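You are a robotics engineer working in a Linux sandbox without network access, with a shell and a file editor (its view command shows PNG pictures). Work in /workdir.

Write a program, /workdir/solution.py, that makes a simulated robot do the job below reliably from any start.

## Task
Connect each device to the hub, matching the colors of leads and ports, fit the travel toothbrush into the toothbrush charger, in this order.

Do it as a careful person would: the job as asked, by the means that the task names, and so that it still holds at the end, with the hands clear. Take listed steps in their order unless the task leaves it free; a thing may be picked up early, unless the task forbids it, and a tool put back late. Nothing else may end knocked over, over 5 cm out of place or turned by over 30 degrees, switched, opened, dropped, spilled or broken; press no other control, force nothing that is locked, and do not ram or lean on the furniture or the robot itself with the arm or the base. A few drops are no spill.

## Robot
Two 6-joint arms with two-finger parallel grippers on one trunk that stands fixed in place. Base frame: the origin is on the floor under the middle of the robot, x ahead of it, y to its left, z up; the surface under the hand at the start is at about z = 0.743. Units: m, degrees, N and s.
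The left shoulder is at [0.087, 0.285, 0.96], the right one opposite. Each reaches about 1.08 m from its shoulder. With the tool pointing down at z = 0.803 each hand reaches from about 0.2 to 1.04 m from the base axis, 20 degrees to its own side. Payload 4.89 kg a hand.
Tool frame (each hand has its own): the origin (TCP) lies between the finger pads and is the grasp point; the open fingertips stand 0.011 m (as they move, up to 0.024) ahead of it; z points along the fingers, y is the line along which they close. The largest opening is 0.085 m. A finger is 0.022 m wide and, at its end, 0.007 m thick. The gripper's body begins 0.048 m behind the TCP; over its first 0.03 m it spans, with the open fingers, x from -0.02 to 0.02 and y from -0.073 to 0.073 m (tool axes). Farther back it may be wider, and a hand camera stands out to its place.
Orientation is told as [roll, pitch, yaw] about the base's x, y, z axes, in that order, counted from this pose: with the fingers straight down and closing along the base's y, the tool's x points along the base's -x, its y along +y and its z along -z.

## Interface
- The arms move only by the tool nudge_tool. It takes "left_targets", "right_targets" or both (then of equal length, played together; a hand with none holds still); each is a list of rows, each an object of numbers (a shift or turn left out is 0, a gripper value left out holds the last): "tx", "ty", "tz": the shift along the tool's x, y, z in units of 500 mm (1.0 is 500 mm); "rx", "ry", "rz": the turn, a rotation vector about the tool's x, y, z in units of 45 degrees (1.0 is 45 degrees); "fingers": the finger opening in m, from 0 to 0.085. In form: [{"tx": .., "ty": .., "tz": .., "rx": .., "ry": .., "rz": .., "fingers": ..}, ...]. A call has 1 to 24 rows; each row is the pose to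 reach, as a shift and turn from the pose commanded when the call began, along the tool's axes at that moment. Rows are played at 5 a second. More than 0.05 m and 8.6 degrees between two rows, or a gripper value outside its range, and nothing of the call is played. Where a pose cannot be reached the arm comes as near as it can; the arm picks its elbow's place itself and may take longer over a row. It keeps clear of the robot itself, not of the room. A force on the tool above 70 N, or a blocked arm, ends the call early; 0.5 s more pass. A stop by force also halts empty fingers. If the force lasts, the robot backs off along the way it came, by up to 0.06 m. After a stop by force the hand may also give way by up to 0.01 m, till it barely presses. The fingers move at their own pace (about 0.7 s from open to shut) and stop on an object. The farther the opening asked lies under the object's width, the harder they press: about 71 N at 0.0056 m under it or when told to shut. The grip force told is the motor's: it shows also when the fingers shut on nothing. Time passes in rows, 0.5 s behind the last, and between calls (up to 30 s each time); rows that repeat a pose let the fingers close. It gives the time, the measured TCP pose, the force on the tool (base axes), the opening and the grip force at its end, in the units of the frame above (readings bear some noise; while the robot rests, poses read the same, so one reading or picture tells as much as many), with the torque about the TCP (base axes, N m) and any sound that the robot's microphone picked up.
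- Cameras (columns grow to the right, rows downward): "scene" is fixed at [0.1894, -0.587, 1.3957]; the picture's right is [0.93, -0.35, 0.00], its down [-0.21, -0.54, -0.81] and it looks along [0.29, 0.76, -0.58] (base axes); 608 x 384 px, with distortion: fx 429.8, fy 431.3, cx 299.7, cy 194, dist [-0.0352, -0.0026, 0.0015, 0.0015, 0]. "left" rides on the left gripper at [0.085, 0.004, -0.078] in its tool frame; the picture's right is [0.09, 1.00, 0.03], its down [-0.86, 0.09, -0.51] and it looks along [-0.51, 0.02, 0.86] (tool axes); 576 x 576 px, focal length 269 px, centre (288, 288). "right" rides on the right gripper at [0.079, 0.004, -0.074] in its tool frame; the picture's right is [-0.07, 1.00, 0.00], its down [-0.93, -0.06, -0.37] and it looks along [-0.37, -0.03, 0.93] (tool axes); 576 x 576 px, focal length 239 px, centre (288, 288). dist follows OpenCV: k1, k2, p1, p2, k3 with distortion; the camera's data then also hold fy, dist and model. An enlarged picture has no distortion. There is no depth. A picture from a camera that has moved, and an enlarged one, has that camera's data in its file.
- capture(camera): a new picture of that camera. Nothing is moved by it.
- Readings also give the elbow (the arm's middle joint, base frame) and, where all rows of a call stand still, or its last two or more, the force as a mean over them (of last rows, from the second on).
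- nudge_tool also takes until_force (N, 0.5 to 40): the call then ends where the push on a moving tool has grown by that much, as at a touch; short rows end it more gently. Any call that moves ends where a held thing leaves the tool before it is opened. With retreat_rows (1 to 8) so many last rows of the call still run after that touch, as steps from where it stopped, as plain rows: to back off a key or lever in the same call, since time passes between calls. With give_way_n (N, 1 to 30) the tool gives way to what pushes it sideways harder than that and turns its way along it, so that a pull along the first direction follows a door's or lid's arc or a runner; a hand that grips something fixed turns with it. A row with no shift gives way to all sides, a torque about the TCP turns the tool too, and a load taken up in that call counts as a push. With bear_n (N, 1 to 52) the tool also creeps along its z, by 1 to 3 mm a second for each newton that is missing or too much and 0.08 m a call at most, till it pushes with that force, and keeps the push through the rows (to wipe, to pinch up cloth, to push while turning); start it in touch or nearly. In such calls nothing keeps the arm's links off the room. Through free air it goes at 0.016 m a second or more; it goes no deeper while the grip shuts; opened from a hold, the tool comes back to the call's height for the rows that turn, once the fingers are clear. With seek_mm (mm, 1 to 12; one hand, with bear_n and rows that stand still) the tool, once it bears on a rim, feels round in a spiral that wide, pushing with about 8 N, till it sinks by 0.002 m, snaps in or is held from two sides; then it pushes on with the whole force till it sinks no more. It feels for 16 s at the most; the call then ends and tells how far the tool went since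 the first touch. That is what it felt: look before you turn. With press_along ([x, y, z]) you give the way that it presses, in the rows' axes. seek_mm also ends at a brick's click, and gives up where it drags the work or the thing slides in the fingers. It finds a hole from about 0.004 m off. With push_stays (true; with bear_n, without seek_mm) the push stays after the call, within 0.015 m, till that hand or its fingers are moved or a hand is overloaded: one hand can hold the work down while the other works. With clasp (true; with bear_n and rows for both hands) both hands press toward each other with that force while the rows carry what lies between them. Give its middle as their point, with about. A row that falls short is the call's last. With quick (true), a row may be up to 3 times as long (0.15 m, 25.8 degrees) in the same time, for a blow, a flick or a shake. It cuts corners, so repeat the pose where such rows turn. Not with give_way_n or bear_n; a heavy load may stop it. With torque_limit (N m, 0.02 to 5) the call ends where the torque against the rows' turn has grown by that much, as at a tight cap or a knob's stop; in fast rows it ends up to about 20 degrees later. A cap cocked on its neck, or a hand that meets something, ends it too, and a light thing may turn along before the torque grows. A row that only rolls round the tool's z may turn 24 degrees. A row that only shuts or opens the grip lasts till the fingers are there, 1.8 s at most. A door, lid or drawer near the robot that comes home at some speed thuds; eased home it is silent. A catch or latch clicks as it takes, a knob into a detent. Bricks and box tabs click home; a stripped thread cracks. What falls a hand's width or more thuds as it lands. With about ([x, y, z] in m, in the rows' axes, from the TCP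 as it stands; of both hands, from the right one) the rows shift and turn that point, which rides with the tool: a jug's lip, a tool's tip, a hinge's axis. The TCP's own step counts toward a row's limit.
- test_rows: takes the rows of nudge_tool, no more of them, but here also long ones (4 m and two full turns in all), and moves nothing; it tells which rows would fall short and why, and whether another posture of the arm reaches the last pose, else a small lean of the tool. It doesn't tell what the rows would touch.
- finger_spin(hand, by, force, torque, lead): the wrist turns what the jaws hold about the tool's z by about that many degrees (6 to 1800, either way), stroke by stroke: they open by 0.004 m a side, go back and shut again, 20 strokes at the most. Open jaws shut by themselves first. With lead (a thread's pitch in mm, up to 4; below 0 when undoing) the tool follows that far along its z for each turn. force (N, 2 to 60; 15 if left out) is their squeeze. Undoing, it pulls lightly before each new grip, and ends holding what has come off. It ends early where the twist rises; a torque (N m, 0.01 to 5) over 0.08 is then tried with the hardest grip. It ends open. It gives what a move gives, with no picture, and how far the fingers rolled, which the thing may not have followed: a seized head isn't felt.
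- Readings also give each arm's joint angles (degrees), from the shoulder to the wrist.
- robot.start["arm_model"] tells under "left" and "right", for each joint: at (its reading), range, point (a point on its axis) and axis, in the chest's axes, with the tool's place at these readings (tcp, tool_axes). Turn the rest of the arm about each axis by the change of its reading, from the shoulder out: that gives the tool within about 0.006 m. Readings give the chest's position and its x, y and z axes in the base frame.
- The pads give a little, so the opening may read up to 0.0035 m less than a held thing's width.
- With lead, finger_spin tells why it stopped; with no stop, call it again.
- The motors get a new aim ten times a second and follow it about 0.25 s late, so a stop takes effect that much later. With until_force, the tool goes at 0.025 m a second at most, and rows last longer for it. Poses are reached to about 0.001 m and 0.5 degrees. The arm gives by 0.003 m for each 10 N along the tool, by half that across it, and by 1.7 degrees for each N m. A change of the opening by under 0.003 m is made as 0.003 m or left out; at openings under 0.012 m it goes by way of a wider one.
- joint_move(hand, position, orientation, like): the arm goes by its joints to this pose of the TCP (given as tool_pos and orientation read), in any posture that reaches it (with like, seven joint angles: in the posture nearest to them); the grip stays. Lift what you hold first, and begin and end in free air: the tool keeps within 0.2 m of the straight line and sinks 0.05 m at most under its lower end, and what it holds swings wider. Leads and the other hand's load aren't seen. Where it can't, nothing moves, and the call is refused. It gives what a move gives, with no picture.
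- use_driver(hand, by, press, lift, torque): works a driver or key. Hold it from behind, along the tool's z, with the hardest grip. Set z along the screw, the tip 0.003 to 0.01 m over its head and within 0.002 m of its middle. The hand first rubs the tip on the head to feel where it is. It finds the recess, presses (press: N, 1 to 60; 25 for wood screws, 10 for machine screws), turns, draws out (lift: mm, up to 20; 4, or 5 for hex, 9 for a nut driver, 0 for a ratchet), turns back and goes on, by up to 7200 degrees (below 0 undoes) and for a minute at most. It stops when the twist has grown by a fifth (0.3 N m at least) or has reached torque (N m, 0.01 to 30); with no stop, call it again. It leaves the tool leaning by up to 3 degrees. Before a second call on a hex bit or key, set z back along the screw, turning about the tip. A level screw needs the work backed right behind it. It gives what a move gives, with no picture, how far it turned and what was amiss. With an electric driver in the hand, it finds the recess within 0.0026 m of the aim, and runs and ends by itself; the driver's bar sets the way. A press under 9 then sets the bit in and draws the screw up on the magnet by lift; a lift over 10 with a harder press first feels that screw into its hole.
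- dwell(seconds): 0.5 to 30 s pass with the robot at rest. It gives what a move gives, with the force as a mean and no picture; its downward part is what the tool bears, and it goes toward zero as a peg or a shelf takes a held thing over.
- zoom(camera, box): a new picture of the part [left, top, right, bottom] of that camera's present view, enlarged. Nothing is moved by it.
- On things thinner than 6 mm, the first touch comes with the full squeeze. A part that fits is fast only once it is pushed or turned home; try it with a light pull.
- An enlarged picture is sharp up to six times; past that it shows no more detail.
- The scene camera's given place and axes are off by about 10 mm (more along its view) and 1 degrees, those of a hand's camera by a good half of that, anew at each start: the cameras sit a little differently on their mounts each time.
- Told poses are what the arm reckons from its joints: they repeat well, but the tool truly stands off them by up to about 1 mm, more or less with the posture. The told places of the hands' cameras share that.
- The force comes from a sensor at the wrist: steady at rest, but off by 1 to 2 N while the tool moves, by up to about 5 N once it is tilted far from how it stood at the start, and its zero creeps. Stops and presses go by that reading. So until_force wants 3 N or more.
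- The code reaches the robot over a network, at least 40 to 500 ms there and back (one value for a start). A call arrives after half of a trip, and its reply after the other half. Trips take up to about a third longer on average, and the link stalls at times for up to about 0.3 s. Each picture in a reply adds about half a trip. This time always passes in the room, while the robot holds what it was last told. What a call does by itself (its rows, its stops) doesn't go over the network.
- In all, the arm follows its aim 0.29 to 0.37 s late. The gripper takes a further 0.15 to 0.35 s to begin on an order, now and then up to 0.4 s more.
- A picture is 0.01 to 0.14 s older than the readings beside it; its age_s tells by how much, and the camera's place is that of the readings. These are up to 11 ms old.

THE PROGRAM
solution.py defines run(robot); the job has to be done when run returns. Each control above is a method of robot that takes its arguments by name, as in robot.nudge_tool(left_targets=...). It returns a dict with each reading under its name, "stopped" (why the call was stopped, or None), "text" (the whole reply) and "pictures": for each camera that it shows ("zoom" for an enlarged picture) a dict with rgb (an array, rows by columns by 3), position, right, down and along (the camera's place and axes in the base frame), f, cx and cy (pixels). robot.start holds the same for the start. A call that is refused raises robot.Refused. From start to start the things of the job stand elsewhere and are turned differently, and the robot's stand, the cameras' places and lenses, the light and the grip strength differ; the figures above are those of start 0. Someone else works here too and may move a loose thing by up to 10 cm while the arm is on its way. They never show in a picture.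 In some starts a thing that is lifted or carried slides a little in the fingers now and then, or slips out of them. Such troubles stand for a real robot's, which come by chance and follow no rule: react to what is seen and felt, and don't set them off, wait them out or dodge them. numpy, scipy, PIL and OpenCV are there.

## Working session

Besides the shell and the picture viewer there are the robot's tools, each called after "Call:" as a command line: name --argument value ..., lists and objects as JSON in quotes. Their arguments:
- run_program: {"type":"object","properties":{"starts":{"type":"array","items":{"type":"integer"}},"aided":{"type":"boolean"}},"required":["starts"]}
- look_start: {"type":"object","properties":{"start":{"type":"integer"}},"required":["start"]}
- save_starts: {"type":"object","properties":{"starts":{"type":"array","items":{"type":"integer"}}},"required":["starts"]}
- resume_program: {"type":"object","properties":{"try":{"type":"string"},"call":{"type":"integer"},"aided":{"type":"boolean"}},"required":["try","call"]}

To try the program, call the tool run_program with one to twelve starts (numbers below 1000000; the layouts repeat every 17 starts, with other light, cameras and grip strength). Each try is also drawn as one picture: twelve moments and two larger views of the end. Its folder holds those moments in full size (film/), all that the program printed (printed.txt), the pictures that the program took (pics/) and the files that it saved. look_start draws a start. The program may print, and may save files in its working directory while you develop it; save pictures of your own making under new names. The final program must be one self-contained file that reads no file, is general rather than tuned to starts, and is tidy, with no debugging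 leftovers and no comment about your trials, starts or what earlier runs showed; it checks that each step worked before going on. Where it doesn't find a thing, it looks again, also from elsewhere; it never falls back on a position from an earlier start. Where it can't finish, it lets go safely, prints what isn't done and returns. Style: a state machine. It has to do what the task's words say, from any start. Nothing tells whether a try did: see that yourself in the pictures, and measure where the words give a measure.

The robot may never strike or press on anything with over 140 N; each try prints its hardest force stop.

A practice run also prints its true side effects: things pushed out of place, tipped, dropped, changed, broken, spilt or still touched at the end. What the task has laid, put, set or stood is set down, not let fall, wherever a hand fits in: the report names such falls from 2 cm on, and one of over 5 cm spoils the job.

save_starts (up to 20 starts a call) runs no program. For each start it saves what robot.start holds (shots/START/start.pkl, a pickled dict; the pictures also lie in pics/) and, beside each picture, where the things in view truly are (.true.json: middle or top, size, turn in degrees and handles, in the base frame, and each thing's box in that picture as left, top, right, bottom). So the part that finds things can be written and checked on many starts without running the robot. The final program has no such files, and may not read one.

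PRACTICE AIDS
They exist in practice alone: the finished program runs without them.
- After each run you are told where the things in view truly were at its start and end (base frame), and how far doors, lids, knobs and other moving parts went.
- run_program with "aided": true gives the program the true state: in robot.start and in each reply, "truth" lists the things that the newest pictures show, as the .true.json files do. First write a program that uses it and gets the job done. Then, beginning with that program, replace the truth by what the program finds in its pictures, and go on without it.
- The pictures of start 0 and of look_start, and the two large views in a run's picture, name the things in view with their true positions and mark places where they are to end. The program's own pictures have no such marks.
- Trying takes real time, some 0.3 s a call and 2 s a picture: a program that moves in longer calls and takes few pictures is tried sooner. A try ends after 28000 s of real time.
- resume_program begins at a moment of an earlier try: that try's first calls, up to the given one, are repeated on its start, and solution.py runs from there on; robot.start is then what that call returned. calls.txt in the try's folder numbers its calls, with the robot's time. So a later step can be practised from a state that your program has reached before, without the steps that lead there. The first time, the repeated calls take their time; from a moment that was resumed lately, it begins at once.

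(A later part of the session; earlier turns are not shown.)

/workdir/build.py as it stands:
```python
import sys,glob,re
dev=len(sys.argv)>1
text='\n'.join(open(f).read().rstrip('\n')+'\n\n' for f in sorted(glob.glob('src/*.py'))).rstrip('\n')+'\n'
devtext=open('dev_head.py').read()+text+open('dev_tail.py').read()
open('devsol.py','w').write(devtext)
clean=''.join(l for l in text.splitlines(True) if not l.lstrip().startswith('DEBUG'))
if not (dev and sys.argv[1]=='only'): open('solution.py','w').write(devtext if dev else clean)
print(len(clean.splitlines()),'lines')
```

```bash
cd /workdir && cat src/6_survey.py src/7_plan.py
```

```text
# ------------------------------------------------------------------- finding the loose things

CORD_STEP = 0.008
CORD_LENGTHS = (0.33, 0.48)
PLUG_PATCHES = [((-0.011, 0.011), (-0.005, 0.005), 1), ((-0.027, -0.016), (-0.002, 0.002), 0.3),
                ((0.019, 0.026), (-0.006, 0.006), -0.3), ((-0.011, 0.011), (0.014, 0.019), -0.25),
                ((-0.011, 0.011), (-0.019, -0.014), -0.25)]
SEARCH_STATIONS = [(0.06, -0.33), (-0.14, -0.3), (-0.12, 0), (0.2, 0), (0.2, -0.4),
                   (0.15, 0.35), (-0.12, 0.35)]


def opened(mask, radius):
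    return cv2.morphologyEx(mask.astype(np.uint8), cv2.MORPH_OPEN, disc(radius)) > 0


def overhead_views(pilot, attempt):
    """Pictures of the table's middle and both its sides."""
    scene = pilot.scene
    inner = min(pilot.hands, key=lambda hand: abs(to_local(scene.row, place(hand.pose))[1]))
    sight = line_of_sight(scene.facing + (0, 50, -50)[attempt % 3], 30 if attempt else 3)
    views = [pilot.look(inner, to_world(scene.row, (-0.14, 0, 0)), 0.28, sight, SURVEY_HEIGHT)]
    for hand in pilot.hands:
        pilot.park(hand)
    return views + [hand.zoom(to_world(scene.row, (-0.11, 0.33 * hand.outward, 0)), 0.29)
                    for hand in pilot.hands]


def colour_maps(chart, views, screens):
    """For each colour, where it shows on a chart, taken from the steepest unblocked view."""
    steepness = []
    for view in views:
        free = ~view.paint([box.corners() for box in screens], grow=1)
        steepness.append(unit(view.eye - chart.points)[..., 2] * view.sample(free, chart.points))
    best, seen = np.argmax(steepness, 0), np.max(steepness, 0) > 0.3
    maps = {}
    for colour in COLOURS:
        image = seen * np.choose(best, [view.sample(view.mask[colour], chart.points)
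                                        for view in views])
        maps[colour] = image * ~opened(image > 0.5, 0.018 / chart.cell)
    return maps


def views_of(point, views, screens):
    """The views that show a point, the nearest first."""
    showing = [view for view in views if view.frames(view.project(point), 20)
               and not hidden(screens, point, view.eye)]
    return sorted(showing, key=lambda view: length(view.eye - point))


def locate_plugs(scene, colour, chart, image, views):
    """The loose plugs of a lead, told apart by how well the outline of each kind fits."""
    keys = [key for key in scene.loose if key[0] == colour]
    screens = scene.fixtures() + scene.brush_solids()
    spread = (0.004, 0.004, 0.001, 1, 2, 8, 0.005)
    options = []
    for match in chart.search([(image, PLUG_PATCHES)], np.arange(0, 360, 12), 0.55, 0.024)[:4]:
        showing = views_of(place(match.pose), views, screens)[:1]
        options.append({key: best_supported([
            fit(replace(scene.seated_plug(key), pose=match.pose @ frame(yaw=yaw)), showing,
                spread, (0.004, 0.002), screens) for yaw in (0, 180)]) for key in keys})
        DEBUG('   cand', colour, match.score, to_local(scene.row, place(match.pose))[:2], {k[1]: b.support for k, b in options[-1].items()})
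    choices = [{key: option[key] for key, option in zip(keys, picked)
                if option and option[key].support > 0.3}
               for picked in itertools.permutations(options + [None] * len(keys), len(keys))]
    return max(choices, key=lambda choice: sum(plug.support for plug in choice.values()))


def trace_cord(chart, image, first, last):
    """The smooth line through a colour map from the tail of one plug to that of the other."""
    start, end = (plug.point(-X * PLUG_TAIL) * (1, 1, 0) for plug in (first, last))
    turns = np.linspace(-36, 36, 13)
    paths, yaws, scores = start[None, None], angles(first.pose)[:1] + 180, np.zeros(1)
    best, best_score = None, -np.inf
    for step in range(1, int(CORD_LENGTHS[1] / CORD_STEP)):
        parents = np.repeat(np.arange(len(paths)), len(turns))
        yaws = (yaws[:, None] + turns).ravel()
        tips = paths[parents, -1] + CORD_STEP * direction(yaws)
        fresh = length(paths[parents] - tips[:, None]).min(1) > 0.6 * CORD_STEP
        scores = (scores[:, None] - (turns / 50) ** 2).ravel() + fresh * chart.read(image, tips)
        order = np.argsort(-scores)
        states = np.c_[tips[:, :2] / 0.003, wrap(yaws) / 12].round()[order]
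        keep = order[np.sort(np.unique(states, axis=0, return_index=True)[1])[:500]]
        paths = np.hstack([paths[parents[keep]], tips[keep, None]])
        yaws, scores = yaws[keep], scores[keep]
        finish = (scores - 0.4 * step - length(paths[:, -1] - end) / 0.004
                  - np.abs(wrap(yaws - angles(last.pose)[0])) / 20)
        if step * CORD_STEP > CORD_LENGTHS[0] and finish.max() > best_score:
            best, best_score = paths[finish.argmax()], finish.max()
    return np.vstack([best[:-1], end])


def still_shows(body, views, screens):
    """False if the views that should show a coloured body show little of it there."""
    shares = []
    for view in views_of(place(body.pose), views, screens):
        colour, outline = body.shape.outlines(to_local(body.pose, view.eye) / body.scale)[0]
        polygon = view.project(body.point(outline)).round().astype(np.int32)
        inside = cv2.fillPoly(np.zeros(view.grey.shape, np.uint8), [polygon], 1)
        inside = cv2.erode(inside, disc(1)) > 0
        if inside.sum() > 20:
            shares.append(view.mask[colour][inside].mean())
    DEBUG('   shows', shares)
    return not shares or max(shares) > 0.3


def survey_leads(scene, views):
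    """Bring the places of the plugs and the runs of the cords up to date."""
    scene.seated = {key for key in scene.seated
                    if still_shows(scene.seated_plug(key), views, scene.obstacles())}
    scene.plugs = {key: scene.seated_plug(key) for key in scene.seated}
    chart = Chart(scene.row @ frame(Z * PLUG_HEIGHT / 2), (-0.42, 0.18), (-0.62, 0.62), 0.0015)
    screens = scene.fixtures() + scene.brush_solids() + scene.plug_solids(scene.seated)
    scene.cords = {}
    for colour, image in colour_maps(chart, views, screens).items():
        if any(key[0] == colour for key in scene.loose):
            scene.plugs.update(locate_plugs(scene, colour, chart, image, views))
        if all((colour, kind) in scene.plugs for kind in KINDS):
            nearness = 1 / (1 + (ndimage.distance_transform_edt(image < 0.4) / 2) ** 2)
            ends = [scene.plugs[colour, kind] for kind in KINDS]
            scene.cords[colour] = trace_cord(chart, nearness, *ends)


def band_blobs(view, pixel_size):
    """The middles of the stout blobs that have the band's colour, the largest first."""
    blobs = opened(view.mask[BRUSH_COLOUR], 0.004 / pixel_size).astype(np.uint8)
    _, _, stats, middles = cv2.connectedComponentsWithStats(blobs)
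    return middles[1:][np.argsort(-stats[1:, cv2.CC_STAT_AREA])]


def band_guesses(scene, view):
    """For each blob of its colour, the standing or lying toothbrush that explains it best."""
    scale, screens = scene.charger.scale, scene.fixtures()
    guesses = []
    for pixel in band_blobs(view, view.pixel_size(view.on_level(
            np.array(view.grey.shape) / 2, scene.table)))[:6]:
        standing = frame(view.on_level(pixel, scene.table + BAND_HEIGHT * scale))
        standing = shifted(standing, BRUSH_RADIUS * direction(bearing(place(standing) - view.eye)))
        top = view.on_level(pixel, scene.table + 1.6 * BRUSH_RADIUS * scale)
        lying = frame(top - 0.6 * Z * BRUSH_RADIUS * scale, np.arange(0, 180, 20), -90)
        guesses.append(best_supported([fit_brush(Body(BandShape(), pose, scale), [view], screens)
                                       for pose in (standing, *lying)]))
    return sorted(guesses, key=lambda body: -body.support)


def upright(brush):
    return brush.pose[2, 2] > 0.98


def fit_brush(guess, views, screens):
    if upright(guess):
        spread = (0.006, 0.006, 0.0005, 0.3, 0.3, LEVEL, 0.005)
    else:
        spread = (0.002, 0.006, 0.006, 12, 3, LEVEL, 0.005)
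    return fit(guess, views, spread, (0.008, 0.004, 0.002, 0.001), screens)


def fit_leaning_brush(guess, views, screens):
    """The toothbrush at any height and tilt, begun where the rays to its band come together."""
    across, moments = np.zeros((3, 3)), np.zeros(3)
    for view in views:
        blobs = band_blobs(view, view.pixel_size(place(guess.pose)))
        for ray in view.rays(blobs[:1]):
            across += np.eye(3) - np.outer(ray, ray)
            moments += view.eye - ray * (ray @ view.eye)
    if np.linalg.eigvalsh(across)[0] < 0.02:
        return replace(guess, support=0)
    centre = np.linalg.solve(across, moments)
    starts = [frame(centre, yaw, -tilt) for tilt in (25, 50, 75) for yaw in range(0, 360, 45)]
    return best_supported([
        fit(replace(guess, pose=pose), views, (0.008, 0.008, 0.008, 15, 15, LEVEL, 0.005),
            (0.012, 0.008, 0.004, 0.002, 0.001), screens) for pose in starts])


def sights_around(scene, target, slant, screens):
    """Two or three lines of sight to a target, well apart and as little blocked as can be."""
    around = target + lattice(*[(-0.008, 0, 0.008)] * 2, 0.004)
    blocked = {yaw: hidden(screens, around, target - 0.3 * line_of_sight(yaw, slant)).mean()
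               for yaw in scene.facing + np.array([-105, 0, 105, -65, 65, -38, 38, 180, -145, 145])}
    yaws = []
    for yaw in sorted(blocked, key=blocked.get):
        wanted = len(yaws) < (2 if blocked[yaw] else 3)
        if wanted and all(abs(wrap(yaw - other)) > 35 for other in yaws):
            yaws.append(yaw)
    return [line_of_sight(yaw, slant) for yaw in sorted(yaws)]


def handle_contrast(brush, views):
    """How much brighter than its surroundings the place of the toothbrush's thick end is."""
    axis = np.outer(np.linspace(0.006, 0.034, 12) - BAND_HEIGHT, Z)
    contrast = 0
    for view in views:
        across = BRUSH_RADIUS * direction(bearing(to_local(brush.pose, view.eye)) + 90)
        for offset, weight in ((-1.5, -1), (-0.65, 1), (0.65, 1), (1.5, -1)):
            contrast += weight * view.sample(view.grey, brush.point(axis + offset * across)).mean()
    return contrast


def measure_brush(pilot, guess):
    """The toothbrush as seen from several sides, with its foot told from its head."""
    scene, target, screens = pilot.scene, place(guess.pose), pilot.scene.fixtures()
    views = [pilot.look(pilot.by_nearness(target)[0], target, 0.085, sight)
             for sight in sights_around(scene, target, 35, screens)]
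    brush = fit_brush(guess, views, screens)
    DEBUG('   brush', brush)
    if brush.support < 0.65:
        brush = best_supported([brush, fit_leaning_brush(guess, views, screens)])
        DEBUG('   leaning brush', brush)
    if upright(brush):
        return brush
    flipped = replace(brush, pose=brush.pose @ frame(roll=180))
    DEBUG('   ends', handle_contrast(brush, views), handle_contrast(flipped, views))
    possible = [body for body in (brush, flipped)
                if body.point(Z * (BRUSH_LENGTH - BAND_HEIGHT))[2] > scene.table - 0.01]
    return max(possible or [brush], key=lambda body: handle_contrast(body, views))


def brush_candidates(pilot, attempt):
    """Where the toothbrush may be: as last known, then as seen near there and all over the table."""
    scene = pilot.scene
    stations = [to_world(scene.row, (*spot, BAND_HEIGHT)) for spot in SEARCH_STATIONS]
    if scene.brush:
        yield scene.brush
        stations.insert(0, place(at_height(scene.brush.pose, scene.table)))
    sight = line_of_sight(scene.facing + (0, 50, -50)[attempt % 3], 25)
    for station in stations:
        view = pilot.look(pilot.by_nearness(station)[0], station, 0.2, sight, SURVEY_HEIGHT)
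        yield from [guess for guess in band_guesses(scene, view)[:2]
                    if guess.support > (0.2 if attempt else 0.4)]
    yield Body(BandShape(), frame(scene.cup(CUP_FLOOR + BAND_HEIGHT)), scene.charger.scale)


def find_brush(pilot, attempt):
    for guess in brush_candidates(pilot, attempt):
        DEBUG('   brush guess', guess)
        brush = measure_brush(pilot, guess)
        if brush.support > 0.55:
            return brush
    raise Setback("the toothbrush is not in sight")


def inspect_plug(pilot, hand, key):
    """A loose plug as measured from close by, and the points taken up by leads around it."""
    scene = pilot.scene
    guess, home = scene.plugs[key], scene.seated_plug(key).pose
    screens = scene.obstacles() + scene.plug_solids(scene.seated)
    views = [pilot.look(hand, place(guess.pose) + 0.01 * Z, 0.075, sight)
             for sight in sights_around(scene, place(guess.pose), 27, screens)]
    level = frame(place(guess.pose), angles(guess.pose)[0])
    poses = [level, level @ frame(0.002 * Z, roll=90 if key[1] == FLAT else 45)]
    if length(place(level)[:2] - place(home)[:2]) < 0.03:
        poses += [home, home @ frame(-0.006 * X)]
    spread = (0.004, 0.004, 0.003, 12, 8, 8, 0.005)
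    plug = best_supported([fit(replace(guess, pose=pose), views, spread, screens=screens)
                           for pose in poses])
    DEBUG('inspect', key, plug, DEBUG.true(key, plug))
    if plug.support < 0.45:
        raise Setback(f"the {name_of(key)} is not where it was seen")
    return plug, clutter_around(plug, views, scene.table)


def clutter_around(plug, views, table):
    """Points near a plug that the views agree to be part of a cord or of another plug."""
    level = frame((*place(plug.pose)[:2], table), angles(plug.pose)[0])
    local = lattice(np.arange(-0.068, 0.058, 0.001), np.arange(-0.033, 0.033, 0.001),
                    np.arange(0.0015, 0.056, 0.0012)).reshape(-1, 3)
    past_tail = -local[:, 0] - PLUG_TAIL * plug.scale
    own_cord = ((past_tail > -0.003) & (np.abs(local[:, 1]) < 0.003 + 0.35 * past_tail)
                & (local[:, 2] < plug.point(-X * PLUG_TAIL)[2] - table + 0.004))
    points = to_world(level, local[~own_cord])
    on_plug, votes = 0, []
    for view in views:
        size = view.pixel_size(place(plug.pose))
        pixels = view.project(points)
        outline = view.paint([plug.point(solid) for solid in plug.shape.solids], 0.001 / size)
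        on_plug = on_plug + lookup(outline, pixels)
        votes.append([lookup(cv2.erode(mask.astype(np.uint8), disc(0.0007 / size)), pixels) > 0.5
                      for mask in view.mask.values()])
    votes, most = np.array(votes), min(2, len(views))
    return points[votes.any(1).all(0) & (votes.sum(0).max(0) >= most) & (on_plug < most - 0.5)]


def measure_seated_plug(scene, key, views):
    """A plug in its port, which may stand out of it by some millimetres."""
    home = scene.seated_plug(key)
    return best_supported([
        fit(replace(home, pose=home.pose @ frame(-X * out)), views,
            (0.003, 0.002, 0.0003, 1, 2, 3, 0.005), (0.003, 0.0015, 0.001))
        for out in (0, 0.005)])

# ------------------------------------------------------------------------ planning the order

CORD_LINKS = 20
CORD_STIFFNESS = 0.15
STRAIN_RELIEF = 30.0
LIFTED_LINKS = 3
PLUG_DRAG = 6.0
CARRY_HEIGHT = 0.052
CARRY_DEPTH = -0.075
STANDOFF = 0.015


def carry_route(scene, start, goal, height=CARRY_HEIGHT):
    """Poses that lift a plug, draw it away from the row, carry it along and set it at a goal."""
    route = [start]
    for end in (start, goal):
        depth, side, _ = to_local(scene.row, place(end))
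        raised = frame((*place(end)[:2], scene.table + height), angles(end)[0])
        clear = shifted(raised, scene.row[:3, 0] * min(CARRY_DEPTH - depth, 0))
        route += [raised, clear] if end is start else [clear, raised]
    return route + [goal]


def lead_chain(scene, colour):
    """A lead as a chain of points in the complex plane, from its flat plug to its round one."""
    first, last = (place(scene.plugs[colour, kind].pose) for kind in KINDS)
    points = np.vstack([first, resample(scene.cords[colour], CORD_LINKS - 1), last])
    return points[:, 0] + 1j * points[:, 1]


def drag_chain(chain, route, anchored):
    """Where a springy chain comes to lie on the table once its first link has followed a route."""
    links = np.abs(np.diff(chain))
    headings = np.unwrap(np.angle(np.diff(chain)))
    bending = np.diff(np.eye(len(links)), axis=0)
    bending[[0, -1]] *= np.sqrt(STRAIN_RELIEF)
    bending = CORD_STIFFNESS * bending.T @ bending
    friction = np.clip((np.arange(len(links)) - LIFTED_LINKS) / 3, 0.02, 1)
    friction[-2:] = 1e3 if anchored else PLUG_DRAG
    corners = np.array([(*place(pose)[:2], np.radians(angles(pose)[0])) for pose in route])
    metric = np.array([1, 1, 0.05])
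    steps = 2 + int(length(np.diff(corners * metric, axis=0)).sum() / 0.008)
    first_heading = headings[0] - corners[0, 2]
    for x, y, yaw in resample(corners * metric, steps) / metric:
        headings[0] = first_heading + yaw
        for _ in range(6):
            spans = links * np.exp(1j * headings)
            slips = x + 1j * y + np.cumsum(spans) - chain[1:]
            slope = np.tri(len(links)) * 1j * spans
            weighted = slope.conj().T * friction / (np.abs(slips) + 2e-4)
            gradient = (weighted @ slips).real + bending @ headings
            curvature = (weighted @ slope).real + bending
            headings[1:] -= np.clip(np.linalg.solve(curvature[1:, 1:], gradient[1:]), -0.3, 0.3)
        chain = x + 1j * y + np.r_[0, np.cumsum(links * np.exp(1j * headings))]
    return chain


class Planner:
    """Orders the loose plugs so that few of them end up under a cord before their turn."""

    def __init__(self, scene):
        self.scene = scene
        self.chain_after = functools.cache(self.chain_after)
        self.best_order = functools.cache(self.best_order)

    def plug_pose(self, chain, kind):
        middle, tail = chain[:2] if kind == FLAT else chain[:-3:-1]
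        return frame((middle.real, middle.imag, self.scene.table), np.angle(middle - tail, deg=True))

    def chain_after(self, colour, kinds):
        """The foreseen run of a lead after these of its plugs went in, in this order."""
        if not kinds:
            return lead_chain(self.scene, colour)
        key, chain = (colour, kinds[-1]), self.chain_after(colour, kinds[:-1])
        route = carry_route(self.scene, self.plug_pose(chain, key[1]),
                            self.scene.seated_plug(key).pose)
        way = 1 if key[1] == FLAT else -1
        anchored = len(kinds) > 1 or partner_of(key) in self.scene.seated
        return drag_chain(chain[::way], route, anchored)[::way]

    def risk(self, key, history):
        """How awkward a plug will be to pick up, given what has gone in on each lead."""
        pose = self.plug_pose(self.chain_after(key[0], history[key[0]]), key[1])
        depth = to_local(self.scene.row, place(pose))[0]
        risk = 0.6 * expit((abs(wrap(angles(pose)[0] - self.scene.facing)) - 115) / 15)
        if history[key[0]]:
            risk += expit((depth + 0.03) / 0.012) + 3 * expit((TABLE_FRONT + 0.03 - depth) / 0.012)
        for colour, kinds in history.items():
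            chain = self.chain_after(colour, kinds)
            if colour == key[0]:
                chain = chain[4:] if key[1] == FLAT else chain[:-4]
            line = resample(np.c_[chain.real, chain.imag], 80)
            gap = length(line - place(pose)[:2]).min()
            if kinds or history[key[0]]:
                risk += expit((0.025 - gap) / 0.012)
            else:
                risk += 0.4 * expit((0.024 - gap) / 0.004)
        return risk

    def best_order(self, done):
        """The least summed risk of the plugs that are still to do, and their order."""
        history = dict(zip(self.scene.cords, done))
        options = []
        for key in self.scene.loose:
            if key[0] in history and key[1] not in history[key[0]]:
                later = {**history, key[0]: history[key[0]] + key[1:]}
                risk, order = self.best_order(tuple(later.values()))
                options.append((risk + self.risk(key, history), [key] + order))
        return min(options, default=(0.0, []))

    def ranking(self):
        """The plugs that could go next, each with the risk of beginning with it."""
        history = {colour: () for colour in self.scene.cords}
        ranks = {key: 5.0 for key in self.scene.loose if key in self.scene.plugs}
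        for key in ranks:
            if key[0] in history:
                later = {**history, key[0]: key[1:]}
                ranks[key] = self.risk(key, history) + self.best_order(tuple(later.values()))[0]
        return ranks


def brush_margin(scene, points):
    """How far a toothbrush at these points would stand outside the room that the leads need."""
    points = np.reshape(points, (-1, 3))[:, :2]
    margins = [np.ones(len(points))]
    for key in scene.loose:
        ends = np.array([place(plug.pose) for plug in (scene.seated_plug(key), scene.plugs.get(key))
                         if plug])
        margins.append(cKDTree(ends[:, :2]).query(points)[0] - 0.1)
        swept = np.vstack([ends, scene.cords.get(key[0], ends)])[:, :2]
        hull = cv2.convexHull(swept.astype(np.float32))
        margins.append([-cv2.pointPolygonTest(hull, tuple(point), True) - 0.04 for point in points])
    return np.min(margins, 0)
```

```bash
cd /workdir && cat src/8_handle.py
```

```text
# ---------------------------------------------------------------------------- choosing grips

# Ways to take a plug, each with what speaks against it.
PLUG_GRIPS = {
    "lean": {25: 0, 15: 1, 35: 1.5, 5: 2, -5: 3, 45: 4, -20: 5},
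    "place along the plug": {0: 0, -0.003: 0.5, 0.002: 1, -0.006: 2.5, 0.01: 3, -0.014: 3, -0.03: 4},
    "fingertips over its underside": {0.0015: 0, 0.0045: 2},
    "play at each side": {0.006: 0, 0.003: 1},
    "turn of the hand": {0: 0, 180: 2},
    "run-up that pushes cords aside": {0: 0, -0.018: 1.5, -0.034: 2, 0.02: 2, 0.036: 2.5},
}
CORD_WIDTH = 0.004
DETOUR_COST = 6
BRUSH_LEAN = 52


@dataclass
class Grip:
    """How a hand takes a body; a direct grip also serves to put the body where it belongs.

    relation is the hand's pose in the body's frame. The open hand comes down off that pose by
    run_up, and leaves by the same way.
    """
    hand: Hand
    body: Body
    relation: np.ndarray
    width: float
    opening: float
    direct: bool
    cost: float
    run_up: np.ndarray = 0.0

    @property
    def pose(self):
        return self.body.pose @ self.relation

    @property
    def holds(self):
        return max(self.width - 0.004, 0.0006) < self.hand.opening < self.width + 0.002

    @property
    def held(self):
        return replace(self.body, pose=self.hand.pose @ inverse(self.relation))

    def likeness(self, other):
        """From 0 for a grip by the other hand to 1 for the very same grip."""
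        apart = length(place(self.relation) - place(other.relation))
        apart += 0.3 * np.abs(self.run_up - other.run_up).max()
        return (self.hand is other.hand) * (0.3 + 0.7 * np.exp(-(apart / 0.005) ** 2))


def crowding(depths):
    """A measure of how much clutter lies at these depths inside a space, or just outside it."""
    return np.sqrt(np.clip((depths + 0.0015) / 0.003, 0, 1).sum())


def finger_crowding(pose, opening, clutter):
    """How much clutter the fingers would meet as they come down and close."""
    x, y, z = to_local(pose, clutter).T
    above_tips = z + finger_reach(0)
    outside = opening / 2 + np.where(above_tips < 0.006, 0.007, 0.014)
    return crowding(np.min([PAD_HALF_WIDTH - np.abs(x), outside - np.abs(y), above_tips], 0))


def plug_crowding(pose, width, clutter):
    """How much clutter a plug would catch as it is lifted."""
    x, y, z = to_local(pose, clutter).T
    ends = [PLUG_LENGTH / 2 + PLUG_NOSE - x, PLUG_LENGTH / 2 + x]
    return crowding(np.min([*ends, width / 2 - np.abs(y), z], 0))


def plug_grips(pilot, hand, key, plug, clutter):
    """The grips on a plug that are in reach and clear of the fixtures."""
    scene = pilot.scene
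    choices = np.array(list(itertools.product(*(ways.items() for ways in PLUG_GRIPS.values()))))
    if scene.in_port(key, plug):
        choices = choices[choices[:, -1, 0] == 0]
    lean, along, lift, play, turn, run_up = choices[..., 0].T
    yaw, tilt, roll = angles(plug.pose)
    on_edge = key[1] == FLAT and 45 < abs(roll) < 135
    width, height = np.roll([PLUG_WIDTH[key[1]], PLUG_HEIGHT], on_edge) * plug.scale
    body = replace(plug, pose=frame(place(plug.pose), yaw, tilt, 90 * on_edge))
    tips = to_world(body.pose, along[:, None] * X)
    underside = np.maximum(tips[:, 2] - height / 2, scene.table)
    tips[:, 2] = underside + lift + PAD_HALF_WIDTH * np.abs(np.sin(np.radians(lean)))
    poses = frame(tips, yaw + turn, lean) @ frame(Z * finger_reach(0))
    run_ups = run_up[:, None] * direction(yaw)
    landings, relations = shifted(poses, run_ups), inverse(body.pose) @ poses
    at_port = scene.seated_plug(key).pose @ relations
    direct = (pilot.clearance(hand, at_port, width) > 0.001) & (along > -0.01) & (not on_edge)
    grips = []
    for side_play in np.unique(play):
        opening, group = width + 2 * side_play, np.flatnonzero(play == side_play)
        gaps = [pilot.clearance(hand, ends[group], opening) for ends in (poses, landings)]
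        for i in group[np.min(gaps, 0) > 0.0015]:
            cost = (choices[i, :, 1].sum() + DETOUR_COST * (not direct[i])
                    + 1.4 * finger_crowding(landings[i], opening, clutter)
                    + 0.25 * finger_crowding(poses[i], opening, clutter)
                    + 0.5 * plug_crowding(shifted(frame(place(body.pose), yaw), run_ups[i]),
                                          width, clutter))
            grips.append(Grip(hand, body, relations[i], width if along[i] > -PLUG_TAIL else CORD_WIDTH,
                              opening, direct[i], cost, run_ups[i]))
    return [grip for grip in grips if grip.direct or not scene.in_port(key, plug)]


def brush_relation(lean=BRUSH_LEAN, along=0.0, turn=0, depth=0.013):
    """A hand's pose on the toothbrush, with its fingertips so far past the toothbrush's axis."""
    return frame(Z * along, lean=lean) @ frame(Z * (finger_reach(0) - depth), turn)


def can_stand(relation):
    """Whether the hand stays off the table when the toothbrush that it holds stands on it."""
    return relation[2, 0] > 0 and relation[2, 2] > 0.2 and relation[2, 3] > -0.01


def cup_poses(pilot, hand, relation):
    """Poses of the toothbrush in its cup that a hand can bring it to, the best first."""
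    scene, yaws = pilot.scene, np.arange(-75, 76, 15)
    poses = frame(scene.cup(CUP_FLOOR) + Z * BAND_HEIGHT * scene.brush.scale, scene.facing + yaws)
    gaps = np.min([pilot.clearance(hand, shifted(poses, Z * lift) @ relation, 0.06, scene.room())
                   for lift in (0, 0.05)], 0)
    return [poses[i] for i in np.argsort(np.abs(yaws) - 3e3 * np.minimum(gaps, 0.025))
            if gaps[i] > 0.004 and can_stand(relation)]


def brush_grips(pilot, hand):
    """The grips on the toothbrush that are in reach and clear; the best slant toward its foot."""
    scene = pilot.scene
    brush, grips = scene.brush, []
    radius = BRUSH_RADIUS * brush.scale
    boxes = scene.room() + scene.plug_solids(scene.plugs)
    if upright(brush):
        yaws = np.arange(-135, 136, 15)
        poses = frame(place(brush.pose), scene.facing + yaws)
        ways = [(lean, 0, 0, 0.013) for lean in (52, 42, 62)]
    else:
        axis = brush.pose[:3, 2]
        yaws, poses = [0], frame(place(brush.pose), [bearing(axis)], -np.degrees(np.arccos(axis[2])))
        ways = [(lean, along, turn, (radius - 0.002 - PAD_HALF_WIDTH * abs(cosine)) / sine)
                for lean in (52, 62, 75, 90, 110, 128) for cosine, sine, _ in [direction(lean)]
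                for along in (0, 0.014, -0.025, -0.05) for turn in (0, 180)]
    for lean, along, turn, depth in ways:
        relation = brush_relation(lean, along, turn, depth)
        direct = bool(cup_poses(pilot, hand, relation))
        for play in (0.014, 0.005):
            opening = 2 * (radius + play)
            gaps = pilot.clearance(hand, poses @ relation, opening, boxes)
            for yaw, pose, gap in zip(yaws, poses, gaps):
                cost = (abs(yaw) / 60 + min(abs(lean - BRUSH_LEAN) / 10, 3) + 30 * abs(along)
                        + (play < 0.01) + 300 * max(0.015 - gap, 0) + DETOUR_COST * (not direct)
                        + 2 * finger_crowding(pose @ relation, opening, scene.cord_points()))
                if gap > 0.002:
                    grips.append(Grip(hand, replace(brush, pose=pose), relation, 2 * radius,
                                      opening, direct, cost))
    return grips


def best_grip(pilot, grips, failed, approach):
    """The best grip that has a clear way down to it, and that way; failed ones are shunned."""
    def cost(grip):
        return grip.cost + 4 * sum(grip.likeness(other) for other in failed)

    blocked = []
    for grip in sorted(grips, key=cost):
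        if len(blocked) < 40 and all(grip.likeness(other) < 0.9 or grip.opening < other.opening
                                     or grip.body is not other.body for other in blocked):
            route, gap = pilot.way_up(grip.hand, shifted(grip.pose, grip.run_up), grip.opening,
                                      approach)
            if gap > 0.001:
                DEBUG('grip', grip.hand.side, grip.relation, 'open', grip.opening, 'run', np.sum(grip.run_up * grip.body.pose[:3, 0]), 'direct', grip.direct, 'cost', grip.cost, 'gap', gap)
                return grip, route[::-1]
            blocked.append(grip)
    raise Setback("there is no room for a grip")


# --------------------------------------------------------------------------------- handling

TUG_LIMIT = 5.0
TOUCH_FORCE = 8.0
PLUG_FORCES = (22.0, 28.0, 40.0, 52.0, 52.0)
BRUSH_FORCES = (12.0, 30.0)
BRUSH_LANE = -0.06


def take(pilot, grip, route):
    """Come down to a body and take it, if it is still there on arrival."""
    hand = grip.hand
    pilot.fly(hand, route[0], grip.opening)
    hand.go(route[1:-1], SLOW, until_force=TOUCH_FORCE)
    view = hand.zoom(place(grip.body.pose), 0.04)
    seen = fit(grip.body, [view], (0.002, 0.002, 0.001, 5, 2, 2, 0.005), screens=hand.pads())
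    DEBUG('hover', inverse(grip.body.pose) @ seen.pose, seen.support)
    if seen.support < 0.3 or length(place(seen.pose) - place(grip.body.pose)) > 0.004:
        raise Setback("the thing has been moved")
    for pose in (route[-1], grip.pose)[not np.any(grip.run_up):]:
        hand.move([pose], 2 * CREEP, until_force=TUG_LIMIT)
        if length(place(hand.pose) - place(pose)) > 0.003:
            raise Setback("the fingers met something on their way")
    hand.grip(0.0)
    DEBUG('closed', hand.opening, 'for', grip.width, 'force', hand.force, inverse(grip.pose) @ hand.pose)
    if not grip.holds:
        hand.grip(grip.opening)
        raise Setback("the fingers did not close on the thing alone")
    centred = place(inverse(grip.pose) @ hand.pose) * (1, 0, 1)
    return replace(grip, relation=grip.relation @ frame(centred))


def carry(grip, poses, step=SLOW, limit=TUG_LIMIT):
    """Move a held body through poses; stops where it snags or slips away."""
    arrived = grip.hand.move([pose @ grip.relation for pose in poses], step, until_force=limit)
    if not grip.holds:
        raise Setback("the thing slipped out of the fingers")
    if not arrived or length(place(grip.held.pose) - place(poses[-1])) > 0.008:
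        raise Setback("the thing was held up on its way")


def carry_by_clearest(pilot, grip, routes, boxes, load=(), limit=TUG_LIMIT):
    """Carry a body by that one of its routes which keeps best off the obstacles."""
    routes = [[pose @ grip.relation for pose in route] for route in routes]
    route, gap = pilot.clearest(grip.hand, routes, grip.hand.opening, boxes, load)
    DEBUG('carry route', [i for i, r in enumerate(routes) if r is route], 'gap', gap)
    at_start = pilot.clearance(grip.hand, route[0], grip.hand.opening, boxes, load)[0]
    if gap < np.clip(at_start - 0.002, -0.01, -0.001):
        raise Setback("there is no clear way to carry the thing")
    carry(grip, [pose @ inverse(grip.relation) for pose in route[1:]], limit=limit)


def carry_plug(pilot, grip, goal, limit=TUG_LIMIT):
    """Carry a plug to a pose, low and in front of the row where there is room for that."""
    scene, opening_moves = pilot.scene, [grip.held.pose]
    if length(place(grip.held.pose) - place(grip.body.pose)) < 0.003:
        opening_moves.append(shifted(grip.held.pose, grip.run_up + 0.003 * Z))
    routes = []
    for rise, back in itertools.product((0, 0.05, 0.19), (0, 0.04, -0.035)):
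        route = carry_route(scene, opening_moves[-1], goal, CARRY_HEIGHT + rise)
        drawn = [shifted(pose, -back * scene.row[:3, 0]) for pose in route[2:-2]]
        routes.append([*opening_moves, route[1], *drawn, *route[-2:]])
    carry_by_clearest(pilot, grip, routes, scene.obstacles(), limit=limit)


def carry_brush(pilot, grip, goal):
    """Carry the toothbrush to a little over a pose, as low as its way allows."""
    scene, start = pilot.scene, grip.held.pose
    ends = np.outer(np.array([0.014, BRUSH_LENGTH - 0.01]) - BAND_HEIGHT, Z) * grip.body.scale
    over = shifted(goal, Z * 0.037)
    ahead, left = scene.row[:3, :2].T

    def in_front(pose):
        return shifted(pose, ahead * min(BRUSH_LANE - to_local(scene.row, place(pose))[0], 0))

    lowest, routes = max(over[2, 3], start[2, 3] + 0.035), []
    yaws = {angles(start)[0], angles(start if upright(grip.held) else goal)[0]}
    for height, yaw in itertools.product((lowest, lowest + 0.05, scene.table + 0.29), yaws):
        raised, above = at_height(start, height), at_height(over, height)
        turned = frame(place(raised), yaw, angles(goal)[1]) if upright(Body(None, goal)) else raised
        asides = [shifted(turned, step * left) for step in (0, -0.07, 0.07)]
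        ways = [[]] + [[aside, in_front(aside), in_front(above)] for aside in asides]
        routes += [[start, raised, turned, *way, above, over] for way in ways]
    carry_by_clearest(pilot, grip, routes, scene.room(),
                      balls(*to_local(grip.relation, ends), 12, BRUSH_RADIUS))


def regauge(grip, spread):
    """The grip as the hand's camera now sees it, for the body may have slid in the fingers."""
    hand, expected = grip.hand, grip.held
    seen = fit(expected, [hand.zoom(place(expected.pose), 0.04)], spread,
               (0.008, 0.005, 0.003, 0.0015, 0.001), hand.pads())
    DEBUG('regauge', inverse(expected.pose) @ seen.pose, seen.support)
    return replace(grip, relation=inverse(seen.pose) @ hand.pose) if seen.support > 0.3 else grip


def push_home(grip, home, way, forces):
    """Push a held body along a way into its seat; True once it has snapped in or is that deep."""
    hand, goal = grip.hand, home @ grip.relation

    def press(force):
        along = way @ hand.pose[:3, :3] * TOOL_AXES
        hand.play([np.eye(4)] * 7, bear_n=force, press_along=along.tolist())
        DEBUG('   pushed', to_local(home, place(grip.held.pose)) * 1e3, hand.force)

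    def short_by():
        return (place(goal) - place(hand.pose)) @ way

    hand.move([shifted(goal, 0.003 * way)], 0.0013, until_force=TOUCH_FORCE)
    snapped = False
    for force in forces:
        snapped = hand.heard("snap", "click")
        press(force)
        on_the_rim = short_by() > PLUG_NOSE * grip.body.scale - 0.0007
        if snapped or on_the_rim:
            break
    press(1.0)
    return snapped or short_by() < 0.0025


def set_down(grip, lowest):
    """Lower a held body until it rests, to a height of its middle at the most."""
    below = at_height(grip.held.pose, lowest)
    grip.hand.move([below @ grip.relation], CREEP / 2, until_force=3.5)


def let_go(pilot, grip, retreat):
    hand = grip.hand
    hand.grip(grip.opening)
    route, _ = pilot.way_up(hand, hand.pose, grip.opening, retreat)
    hand.go(route[1:], SLOW, until_force=TOUCH_FORCE)


def free_plug_spot(pilot, grip, key):
    """A pose on a bare part of the table from which a plug can be taken to its port."""
    scene = pilot.scene
    spots = lattice(np.arange(-0.22, -0.07, 0.02), np.arange(-0.44, 0.45, 0.02), PLUG_HEIGHT / 2)
    poses = scene.row @ frame(spots.reshape(-1, 3))
    usual = frame(lean=25) @ frame(Z * finger_reach(0))
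    onward = [pilot.clearance(hand, poses @ usual, 0.03) > 0.01 for hand in pilot.hands
              if pilot.clearance(hand, scene.seated_plug(key).pose @ usual, 0.03)[0] > 0.001]
    poses = poses @ frame(roll=np.clip(angles(grip.body.pose)[2], 0, 38))
    usable = np.any(onward, 0) & (pilot.clearance(grip.hand, poses @ grip.relation, grip.opening) > 0.01)
    if not usable.any():
        raise Setback("there is no free spot for the plug")
    taken = [scene.cord_points(), *(place(plug.pose) for plug in scene.plugs.values())]
    room = cKDTree(np.vstack(taken)[:, :2]).query(place(poses)[:, :2])[0]
    partner = scene.plugs.get(partner_of(key), grip.body)
    cost = (length(place(poses) - place(grip.body.pose)) + 8 * np.maximum(0.04 - room, 0)
            + 0.5 * length(place(poses) - place(scene.seated_plug(key).pose))
            + 5 * np.maximum(length(place(poses) - place(partner.pose)) - 0.3, 0))
    return poses[np.where(usable, cost, np.inf).argmin()]


def free_brush_spot(pilot, grip):
    """A pose off the leads, upright if the grip allows, from which the toothbrush can go on."""
    scene, scale, standing = pilot.scene, grip.body.scale, can_stand(grip.relation)
    height, lean, room = (BAND_HEIGHT, 0, 0.04) if standing else (BRUSH_RADIUS, -90, 0.1)
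    spots = lattice(np.arange(-0.2, 0.26, 0.03), np.arange(-0.51, 0.52, 0.03), height * scale)
    spots = to_world(scene.row, spots.reshape(-1, 3))
    off_cords = cKDTree(scene.cord_points()[:, :2]).query(spots[:, :2])[0]
    spots = spots[(brush_margin(scene, spots) > room) & (off_cords > room)
                  & (gap_to(scene.fixtures(), spots) > room + 0.04)]
    poses = np.concatenate([frame(spots, scene.facing + yaw, lean) for yaw in (0, -40, 40)])
    onward = [pilot.clearance(hand, poses @ brush_relation(), 0.06, scene.room()) > 0.02
              for hand in pilot.hands if cup_poses(pilot, hand, brush_relation())]
    usable = np.any(onward, 0) & (pilot.clearance(grip.hand, poses @ grip.relation, 0.06, scene.room()) > 0.02)
    if not usable.any():
        raise Setback("there is no free spot for the toothbrush")
    return poses[np.where(usable, length(place(poses) - place(grip.body.pose)), np.inf).argmin()]
```

```bash
cd /workdir && cat src/9_job.py dev_head.py dev_tail.py; cat lg sb
```

```text
# ---------------------------------------------------------------------------- state machine

MOST_TRIES = 10
MOST_STEPS = 120
SEATED_GAP = 0.0008
BRUSH = "toothbrush"


class State(Enum):
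    FIND_HUB = auto()
    CALIBRATE = auto()
    FIND_DEVICES = auto()
    FIND_BRUSH = auto()
    SURVEY = auto()
    CHOOSE = auto()
    PICK_PLUG = auto()
    CARRY_PLUG = auto()
    PUSH_PLUG = auto()
    LAY_PLUG = auto()
    CHECK_PORTS = auto()
    PICK_BRUSH = auto()
    PARK_BRUSH = auto()
    SEAT_BRUSH = auto()
    RECOVER = auto()
    FINISH = auto()
    DONE = auto()


class Job:
    """Each state is a method of the same name that does a step, checks it and names the next."""

    def __init__(self, robot):
        self.troubles = (Setback, robot.Refused)
        self.scene = Scene()
        self.pilot = Pilot(robot, self.scene)
        self.setbacks = Counter()
        self.picks = Counter()
        self.previous = None
        self.key = None
        self.failed_grips = defaultdict(list)
        self.chosen = None
        self.grip = None
        DEBUG.watch(scene=self.scene, pilot=self.pilot, job=self)

    def run(self):
        state = State.FIND_HUB
        for step in itertools.count():
            worn_out = step > MOST_STEPS or self.setbacks[state] >= MOST_TRIES
            if worn_out and (self.grip is None or state is State.RECOVER):
                state = State.FINISH
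            DEBUG('==', state.name, self.key if 'PLUG' in state.name else '')
            try:
                following = getattr(self, state.name.lower())()
            except self.troubles as trouble:
                print(f"{state.name}: {trouble}")
                DEBUG('!! SETBACK', state.name, trouble)
                self.setbacks[state] += 1
                following = State.DONE if state is State.FINISH else State.RECOVER
            if following is State.DONE:
                return
            self.previous, state = state, following

    def find_hub(self):
        self.scene.hub = None
        tries = self.setbacks[State.FIND_HUB] + self.setbacks[State.CALIBRATE]
        self.scene.hub = find_hub(self.pilot, tries)
        return State.CALIBRATE

    def calibrate(self):
        first, second = self.pilot.hands
        self.scene.hub = calibrate(self.pilot, first)
        second.bias += place(self.scene.hub.pose) - place(calibrate(self.pilot, second).pose)
        DEBUG('hub', self.scene.hub, 'bias', second.bias * 1e3)
        if length(second.bias) > 0.006:
            raise Setback("the two hands disagree about the hub")
        return State.FIND_DEVICES

    def find_devices(self):
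        find_devices(self.pilot, self.setbacks[State.FIND_DEVICES])
        self.scene.charger = find_charger(self.pilot, self.setbacks[State.FIND_DEVICES])
        return State.FIND_BRUSH

    def find_brush(self):
        self.scene.brush = find_brush(self.pilot, self.setbacks[State.FIND_BRUSH])
        DEBUG('brush', DEBUG.true('travel toothbrush', self.scene.brush))
        return State.SURVEY

    def survey(self):
        scene = self.scene
        views = overhead_views(self.pilot, self.setbacks[State.CHOOSE])
        just_seen = self.previous is State.FIND_BRUSH
        if not (just_seen or still_shows(scene.brush, views, scene.fixtures())):
            return State.FIND_BRUSH
        survey_leads(scene, views)
        DEBUG.survey(scene, views)
        return State.CHOOSE

    def choose(self):
        scene = self.scene
        if not scene.loose:
            return State.CHECK_PORTS
        DEBUG('   brush margin', brush_margin(scene, place(scene.brush.pose))[0])
        in_the_way = brush_margin(scene, place(scene.brush.pose))[0] < 0 or self.brush_is_home()
        if in_the_way and self.picks[BRUSH] < 4:
            return State.PICK_BRUSH
        ranks = {key: risk + 0.4 * max(self.picks[key] - 1, 0)
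                 for key, risk in Planner(scene).ranking().items() if self.picks[key] < MOST_TRIES}
        DEBUG('ranks', ranks)
        if not ranks:
            raise Setback("no loose plug can be found and taken")
        self.key = min(ranks, key=ranks.get)
        return State.PICK_PLUG

    def pick_plug(self):
        scene, key = self.scene, self.key
        self.picks[key] += 1
        hands = self.pilot.by_nearness(place(scene.plugs[key].pose),
                                       place(scene.seated_plug(key).pose))
        plug, clutter = inspect_plug(self.pilot, hands[0], key)
        DEBUG.watch(plug=plug, clutter=clutter)
        self.pick([plug_grips(self.pilot, hand, key, plug, clutter) for hand in hands])
        if scene.in_port(key, plug):
            return State.PUSH_PLUG
        return State.CARRY_PLUG if self.grip.direct else State.LAY_PLUG

    def carry_plug(self):
        before = self.scene.seated_plug(self.key).pose @ frame(-X * STANDOFF)
        carry_plug(self.pilot, self.grip, before, self.tug_limit)
        self.grip = regauge(self.grip, (0.001, 0.0002, 0.001, 0.3, 1.5, 0.3, 0.003))
        return State.PUSH_PLUG

    def push_plug(self):
        key, hand = self.key, self.grip.hand
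        home = self.scene.seated_plug(key).pose
        in_line = home @ frame(X * to_local(home, place(self.grip.held.pose))[0])
        hand.move([in_line @ self.grip.relation], CREEP, until_force=PLUG_FORCES[0])
        if not push_home(self.grip, home, home[:3, 0], PLUG_FORCES):
            hand.move([home @ frame(-X * STANDOFF) @ self.grip.relation], CREEP)
            raise Setback(f"the {name_of(key)} did not go home")
        self.release()
        if not self.check_port(key, hand):
            raise Setback(f"the {name_of(key)} does not sit right in its port")
        return State.SURVEY

    def lay_plug(self):
        spot = free_plug_spot(self.pilot, self.grip, self.key)
        carry_plug(self.pilot, self.grip, shifted(spot, 0.012 * Z), self.tug_limit)
        set_down(self.grip, self.scene.table)
        self.release()
        return State.SURVEY

    def check_ports(self):
        scene = self.scene
        for key in sorted(PLUGS, key=lambda key: -scene.seated_plug(key).pose[1, 3]):
            if not self.check_port(key, self.pilot.by_nearness(place(scene.plugs[key].pose))[0]):
                raise Setback(f"the {name_of(key)} has come out of its port")
        return State.FINISH if self.brush_is_home() else State.PICK_BRUSH

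    def pick_brush(self):
        self.key = BRUSH
        self.picks[BRUSH] += 1
        hands = self.pilot.by_nearness(place(self.scene.brush.pose))
        self.pick([brush_grips(self.pilot, hand) for hand in hands])
        return State.SEAT_BRUSH if self.grip.direct and not self.scene.loose else State.PARK_BRUSH

    def park_brush(self):
        spot = free_brush_spot(self.pilot, self.grip)
        self.bring_brush_over(spot, 0.01)
        set_down(self.grip, spot[2, 3] - 0.012)
        self.release()
        return State.FIND_BRUSH

    def seat_brush(self):
        home = cup_poses(self.pilot, self.grip.hand, self.chosen.relation)[0]
        self.bring_brush_over(home, CUP_RIM - CUP_FLOOR + 0.005)
        set_down(self.grip, home[2, 3] - 0.01)
        DEBUG('   lowered', to_local(home, place(self.grip.held.pose)) * 1e3, self.grip.hand.force)
        if not any(push_home(self.grip, home, -Z, [force]) for force in BRUSH_FORCES):
            raise Setback("the toothbrush did not go into its charger")
        self.release()
        return State.FIND_BRUSH

    def recover(self):
        """Put away what is held, in a free spot or failing that right where it is, and look again."""
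        if self.chosen:
            self.failed_grips[self.key].append(self.chosen)
        first_trouble, self.chosen = self.chosen is not None, None
        if self.grip and self.grip.holds:
            if first_trouble:
                return State.PARK_BRUSH if self.key == BRUSH else State.LAY_PLUG
            set_down(self.grip, self.scene.table)
        if self.grip:
            self.release()
        if self.scene.charger:
            return State.FIND_BRUSH
        return State.FIND_DEVICES if self.previous is State.FIND_DEVICES else State.FIND_HUB

    def finish(self):
        for key in self.scene.loose:
            print(f"Not done: the {name_of(key)} is not in its port.")
        if not self.brush_is_home():
            print("Not done: the toothbrush is not in its charger.")
        if self.grip:
            set_down(self.grip, self.scene.table)
            self.release()
        for hand in self.pilot.hands:
            self.pilot.rise(hand)
        return State.DONE

    @property
    def approach(self):
        """How far the hand goes straight to and from the thing."""
        return 0.07 if self.key == BRUSH else 0.03

    @property
    def tug_limit(self):
        return TUG_LIMIT + 1.5 * min(len(self.failed_grips[self.key]) // 2, 4)

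    def pick(self, grips_by_hand):
        """Take the thing by the best of these grips; the first hand's are preferred."""
        grips = [replace(grip, cost=grip.cost + 2 * rank)
                 for rank, grips in enumerate(grips_by_hand) for grip in grips]
        self.chosen, route = best_grip(self.pilot, grips, self.failed_grips[self.key], self.approach)
        self.grip = take(self.pilot, self.chosen, route)

    def bring_brush_over(self, pose, height):
        carry_brush(self.pilot, self.grip, pose)
        self.grip = regauge(self.grip, (0.001, 0.0003, 0.005, 0.3, 2, LEVEL, 0.003))
        carry(self.grip, [shifted(pose, Z * height)], CREEP)

    def check_port(self, key, hand):
        """Look whether a plug sits home in its port, and note it."""
        scene, home = self.scene, self.scene.seated_plug(key).pose
        view = self.pilot.look(hand, place(home), 0.05, line_of_sight(scene.facing, 12))
        plug = measure_seated_plug(scene, key, [view])
        DEBUG('port', key, inverse(home) @ plug.pose, plug.support, 'home', DEBUG.true(key, scene.seated_plug(key)))
        scene.seated.discard(key)
        if plug.support > 0.35 and to_local(home, place(plug.pose))[0] > -SEATED_GAP:
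            scene.seated.add(key)
        return key in scene.seated

    def brush_is_home(self):
        brush = self.scene.brush
        if brush is None:
            return False
        miss = brush.point(-Z * BAND_HEIGHT) - self.scene.cup(CUP_FLOOR)
        DEBUG('   brush miss', miss * 1e3)
        return length(miss[:2]) < 0.008 and abs(miss[2]) < 0.003

    def release(self):
        grip, self.grip, self.chosen = self.grip, None, None
        if self.key == BRUSH:
            self.scene.brush = grip.held
        let_go(self.pilot, grip, self.approach)


def run(robot):
    Job(robot).run()
import json as _json, time as _time, traceback as _tb
import numpy as _np
class _Debug:
    things = {}
    truth = {}
    n = 0
    t = 0
    def fmt(s, x):
        if hasattr(x, 'support'):
            return f"<{s.fmt(x.pose)} sc {x.scale:.3f} sup {x.support:.2f}>"
        if isinstance(x, _np.ndarray) and x.shape == (4, 4):
            return f"{_np.round(x[:3,3]*1e3,1).tolist()} ylr {_np.round(angles(x),1).tolist()}"
        if isinstance(x, _np.ndarray): return str(_np.round(x.astype(float), 2 if _np.abs(x).max(initial=0) > 1.5 else 4).tolist())
        if isinstance(x, dict): return '{' + ', '.join(f"{s.fmt(k)}: {s.fmt(v)}" for k, v in x.items()) + '}'
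        if isinstance(x, (list, tuple)): return '(' + ' '.join(s.fmt(v) for v in x) + ')'
        if isinstance(x, (float, _np.floating)): return f"{x:.4g}"
        return str(x)
    out = None
    def __call__(s, *a): print(f"[{s.n} {s.t:.0f}s]", *[s.fmt(x) for x in a], flush=True, file=s.out)
    fits = []
    keep = False
    def fit(s, body, views, screens):
        if s.keep: s.fits.append((s.n, body, views, screens))
    def survey(s, scene, views):
        s('survey', {k[0][0] + k[1][0]: (round(p.support, 2), s.true(k, p)[4:].replace(' tilt 90', '')) for k, p in scene.plugs.items() if k not in scene.seated}, 'missing', [k for k in PLUGS if k not in scene.plugs], {c[0]: round(float(length(_np.diff(l, axis=0)).sum()), 2) for c, l in scene.cords.items()})
    def watch(s, **k): s.things.update(k)
    def true(s, name, body):
        t = s.truth.get(name if isinstance(name, str) else ' '.join(name) + ' plug')
        if not t: return ''
        c = body.point((0, 0, BRUSH_LENGTH / 2 - BAND_HEIGHT)) if isinstance(name, str) else body.pose[:3, 3]
        return f"ERR {_np.round((c - t['centre'])*1e3,1).tolist()} {wrap(angles(body.pose)[0]-t['yaw']-90):.0f} tilt {t['tilt']}"
DEBUG = _Debug()

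class _Recorder:
    def __init__(s, robot):
        s._r = robot; s.start = robot.start; s.Refused = robot.Refused
        s._f = None if type(robot).__name__ == 'Fake' else open('rec.txt', 'w')
        if s._f: DEBUG.out = open('log.txt', 'w')
        s._put('start', {}, robot.start)
    def _put(s, name, kw, rep):
        DEBUG.t = rep.get('time_s', DEBUG.t)
        for t in rep.get('truth') or []: DEBUG.truth[t['name']] = t
        if s._f:
            r = dict(rep); r['pictures'] = {k: dict(p, rgb=int(p['rgb'].sum())) for k, p in (rep.get('pictures') or {}).items()}
            r['text'] = '\n'.join(l for l in r.get('text', '').splitlines() if not l.startswith(('left', 'right', 'chest', 'time_s')))
            kw = {k: len(v) if k.endswith('targets') else v for k, v in kw.items()}
            print(_json.dumps((name, kw, r), default=lambda a: a.tolist(), separators=(',', ':')), file=s._f, flush=True)
        for line in rep.get('text', '').splitlines():
            if name != 'start' and not line.startswith(('left_', 'right_', 'chest', 'time_s', 'left joints', 'right joints')) and name not in ('zoom', 'capture'): DEBUG('   >>', line[:170])
    def __getattr__(s, name):
        def call(**kw):
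            DEBUG.n += 1
            rep = getattr(s._r, name)(**kw); s._put(name, kw, rep); return rep
        return call
_run = run
def run(robot):
    t0 = _time.process_time()
    try: _run(_Recorder(robot))
    except Exception: print(_tb.format_exc())
    DEBUG('cpu', _time.process_time() - t0)
#!/bin/bash
# lg RUN FROM TO [extra exclusion regex]
awk -v a=$2 -v b=$3 '{n=substr($1,2)+0; if(n>=a&&n<=b)print}' runs/$1/log.txt | grep -Ev "cand|brush guess|shows|== (SURVEY|CHOOSE|RECOVER|CARRY_PLUG|PUSH_PLUG|FIND_BRUSH)|brush margin|ranks${4:+|$4}" | sed -E 's/the force on the tool changed.*/force/; s/ ylr//g; s/ [0-9]+s\]/]/; s/, /,/g; s/ tilt 90//' | cut -c1-200
#!/bin/bash
# sb RUN [before] [max]: context of each setback
./lg $1 0 9999 'survey|miss|brush|== ' | grep -m${3:-20} -B${2:-6} SETBACK
```

```bash
cd /workdir && python3 build.py dev && cp devsol.py runs/devsol_015.py
```

```text
2045 lines
```

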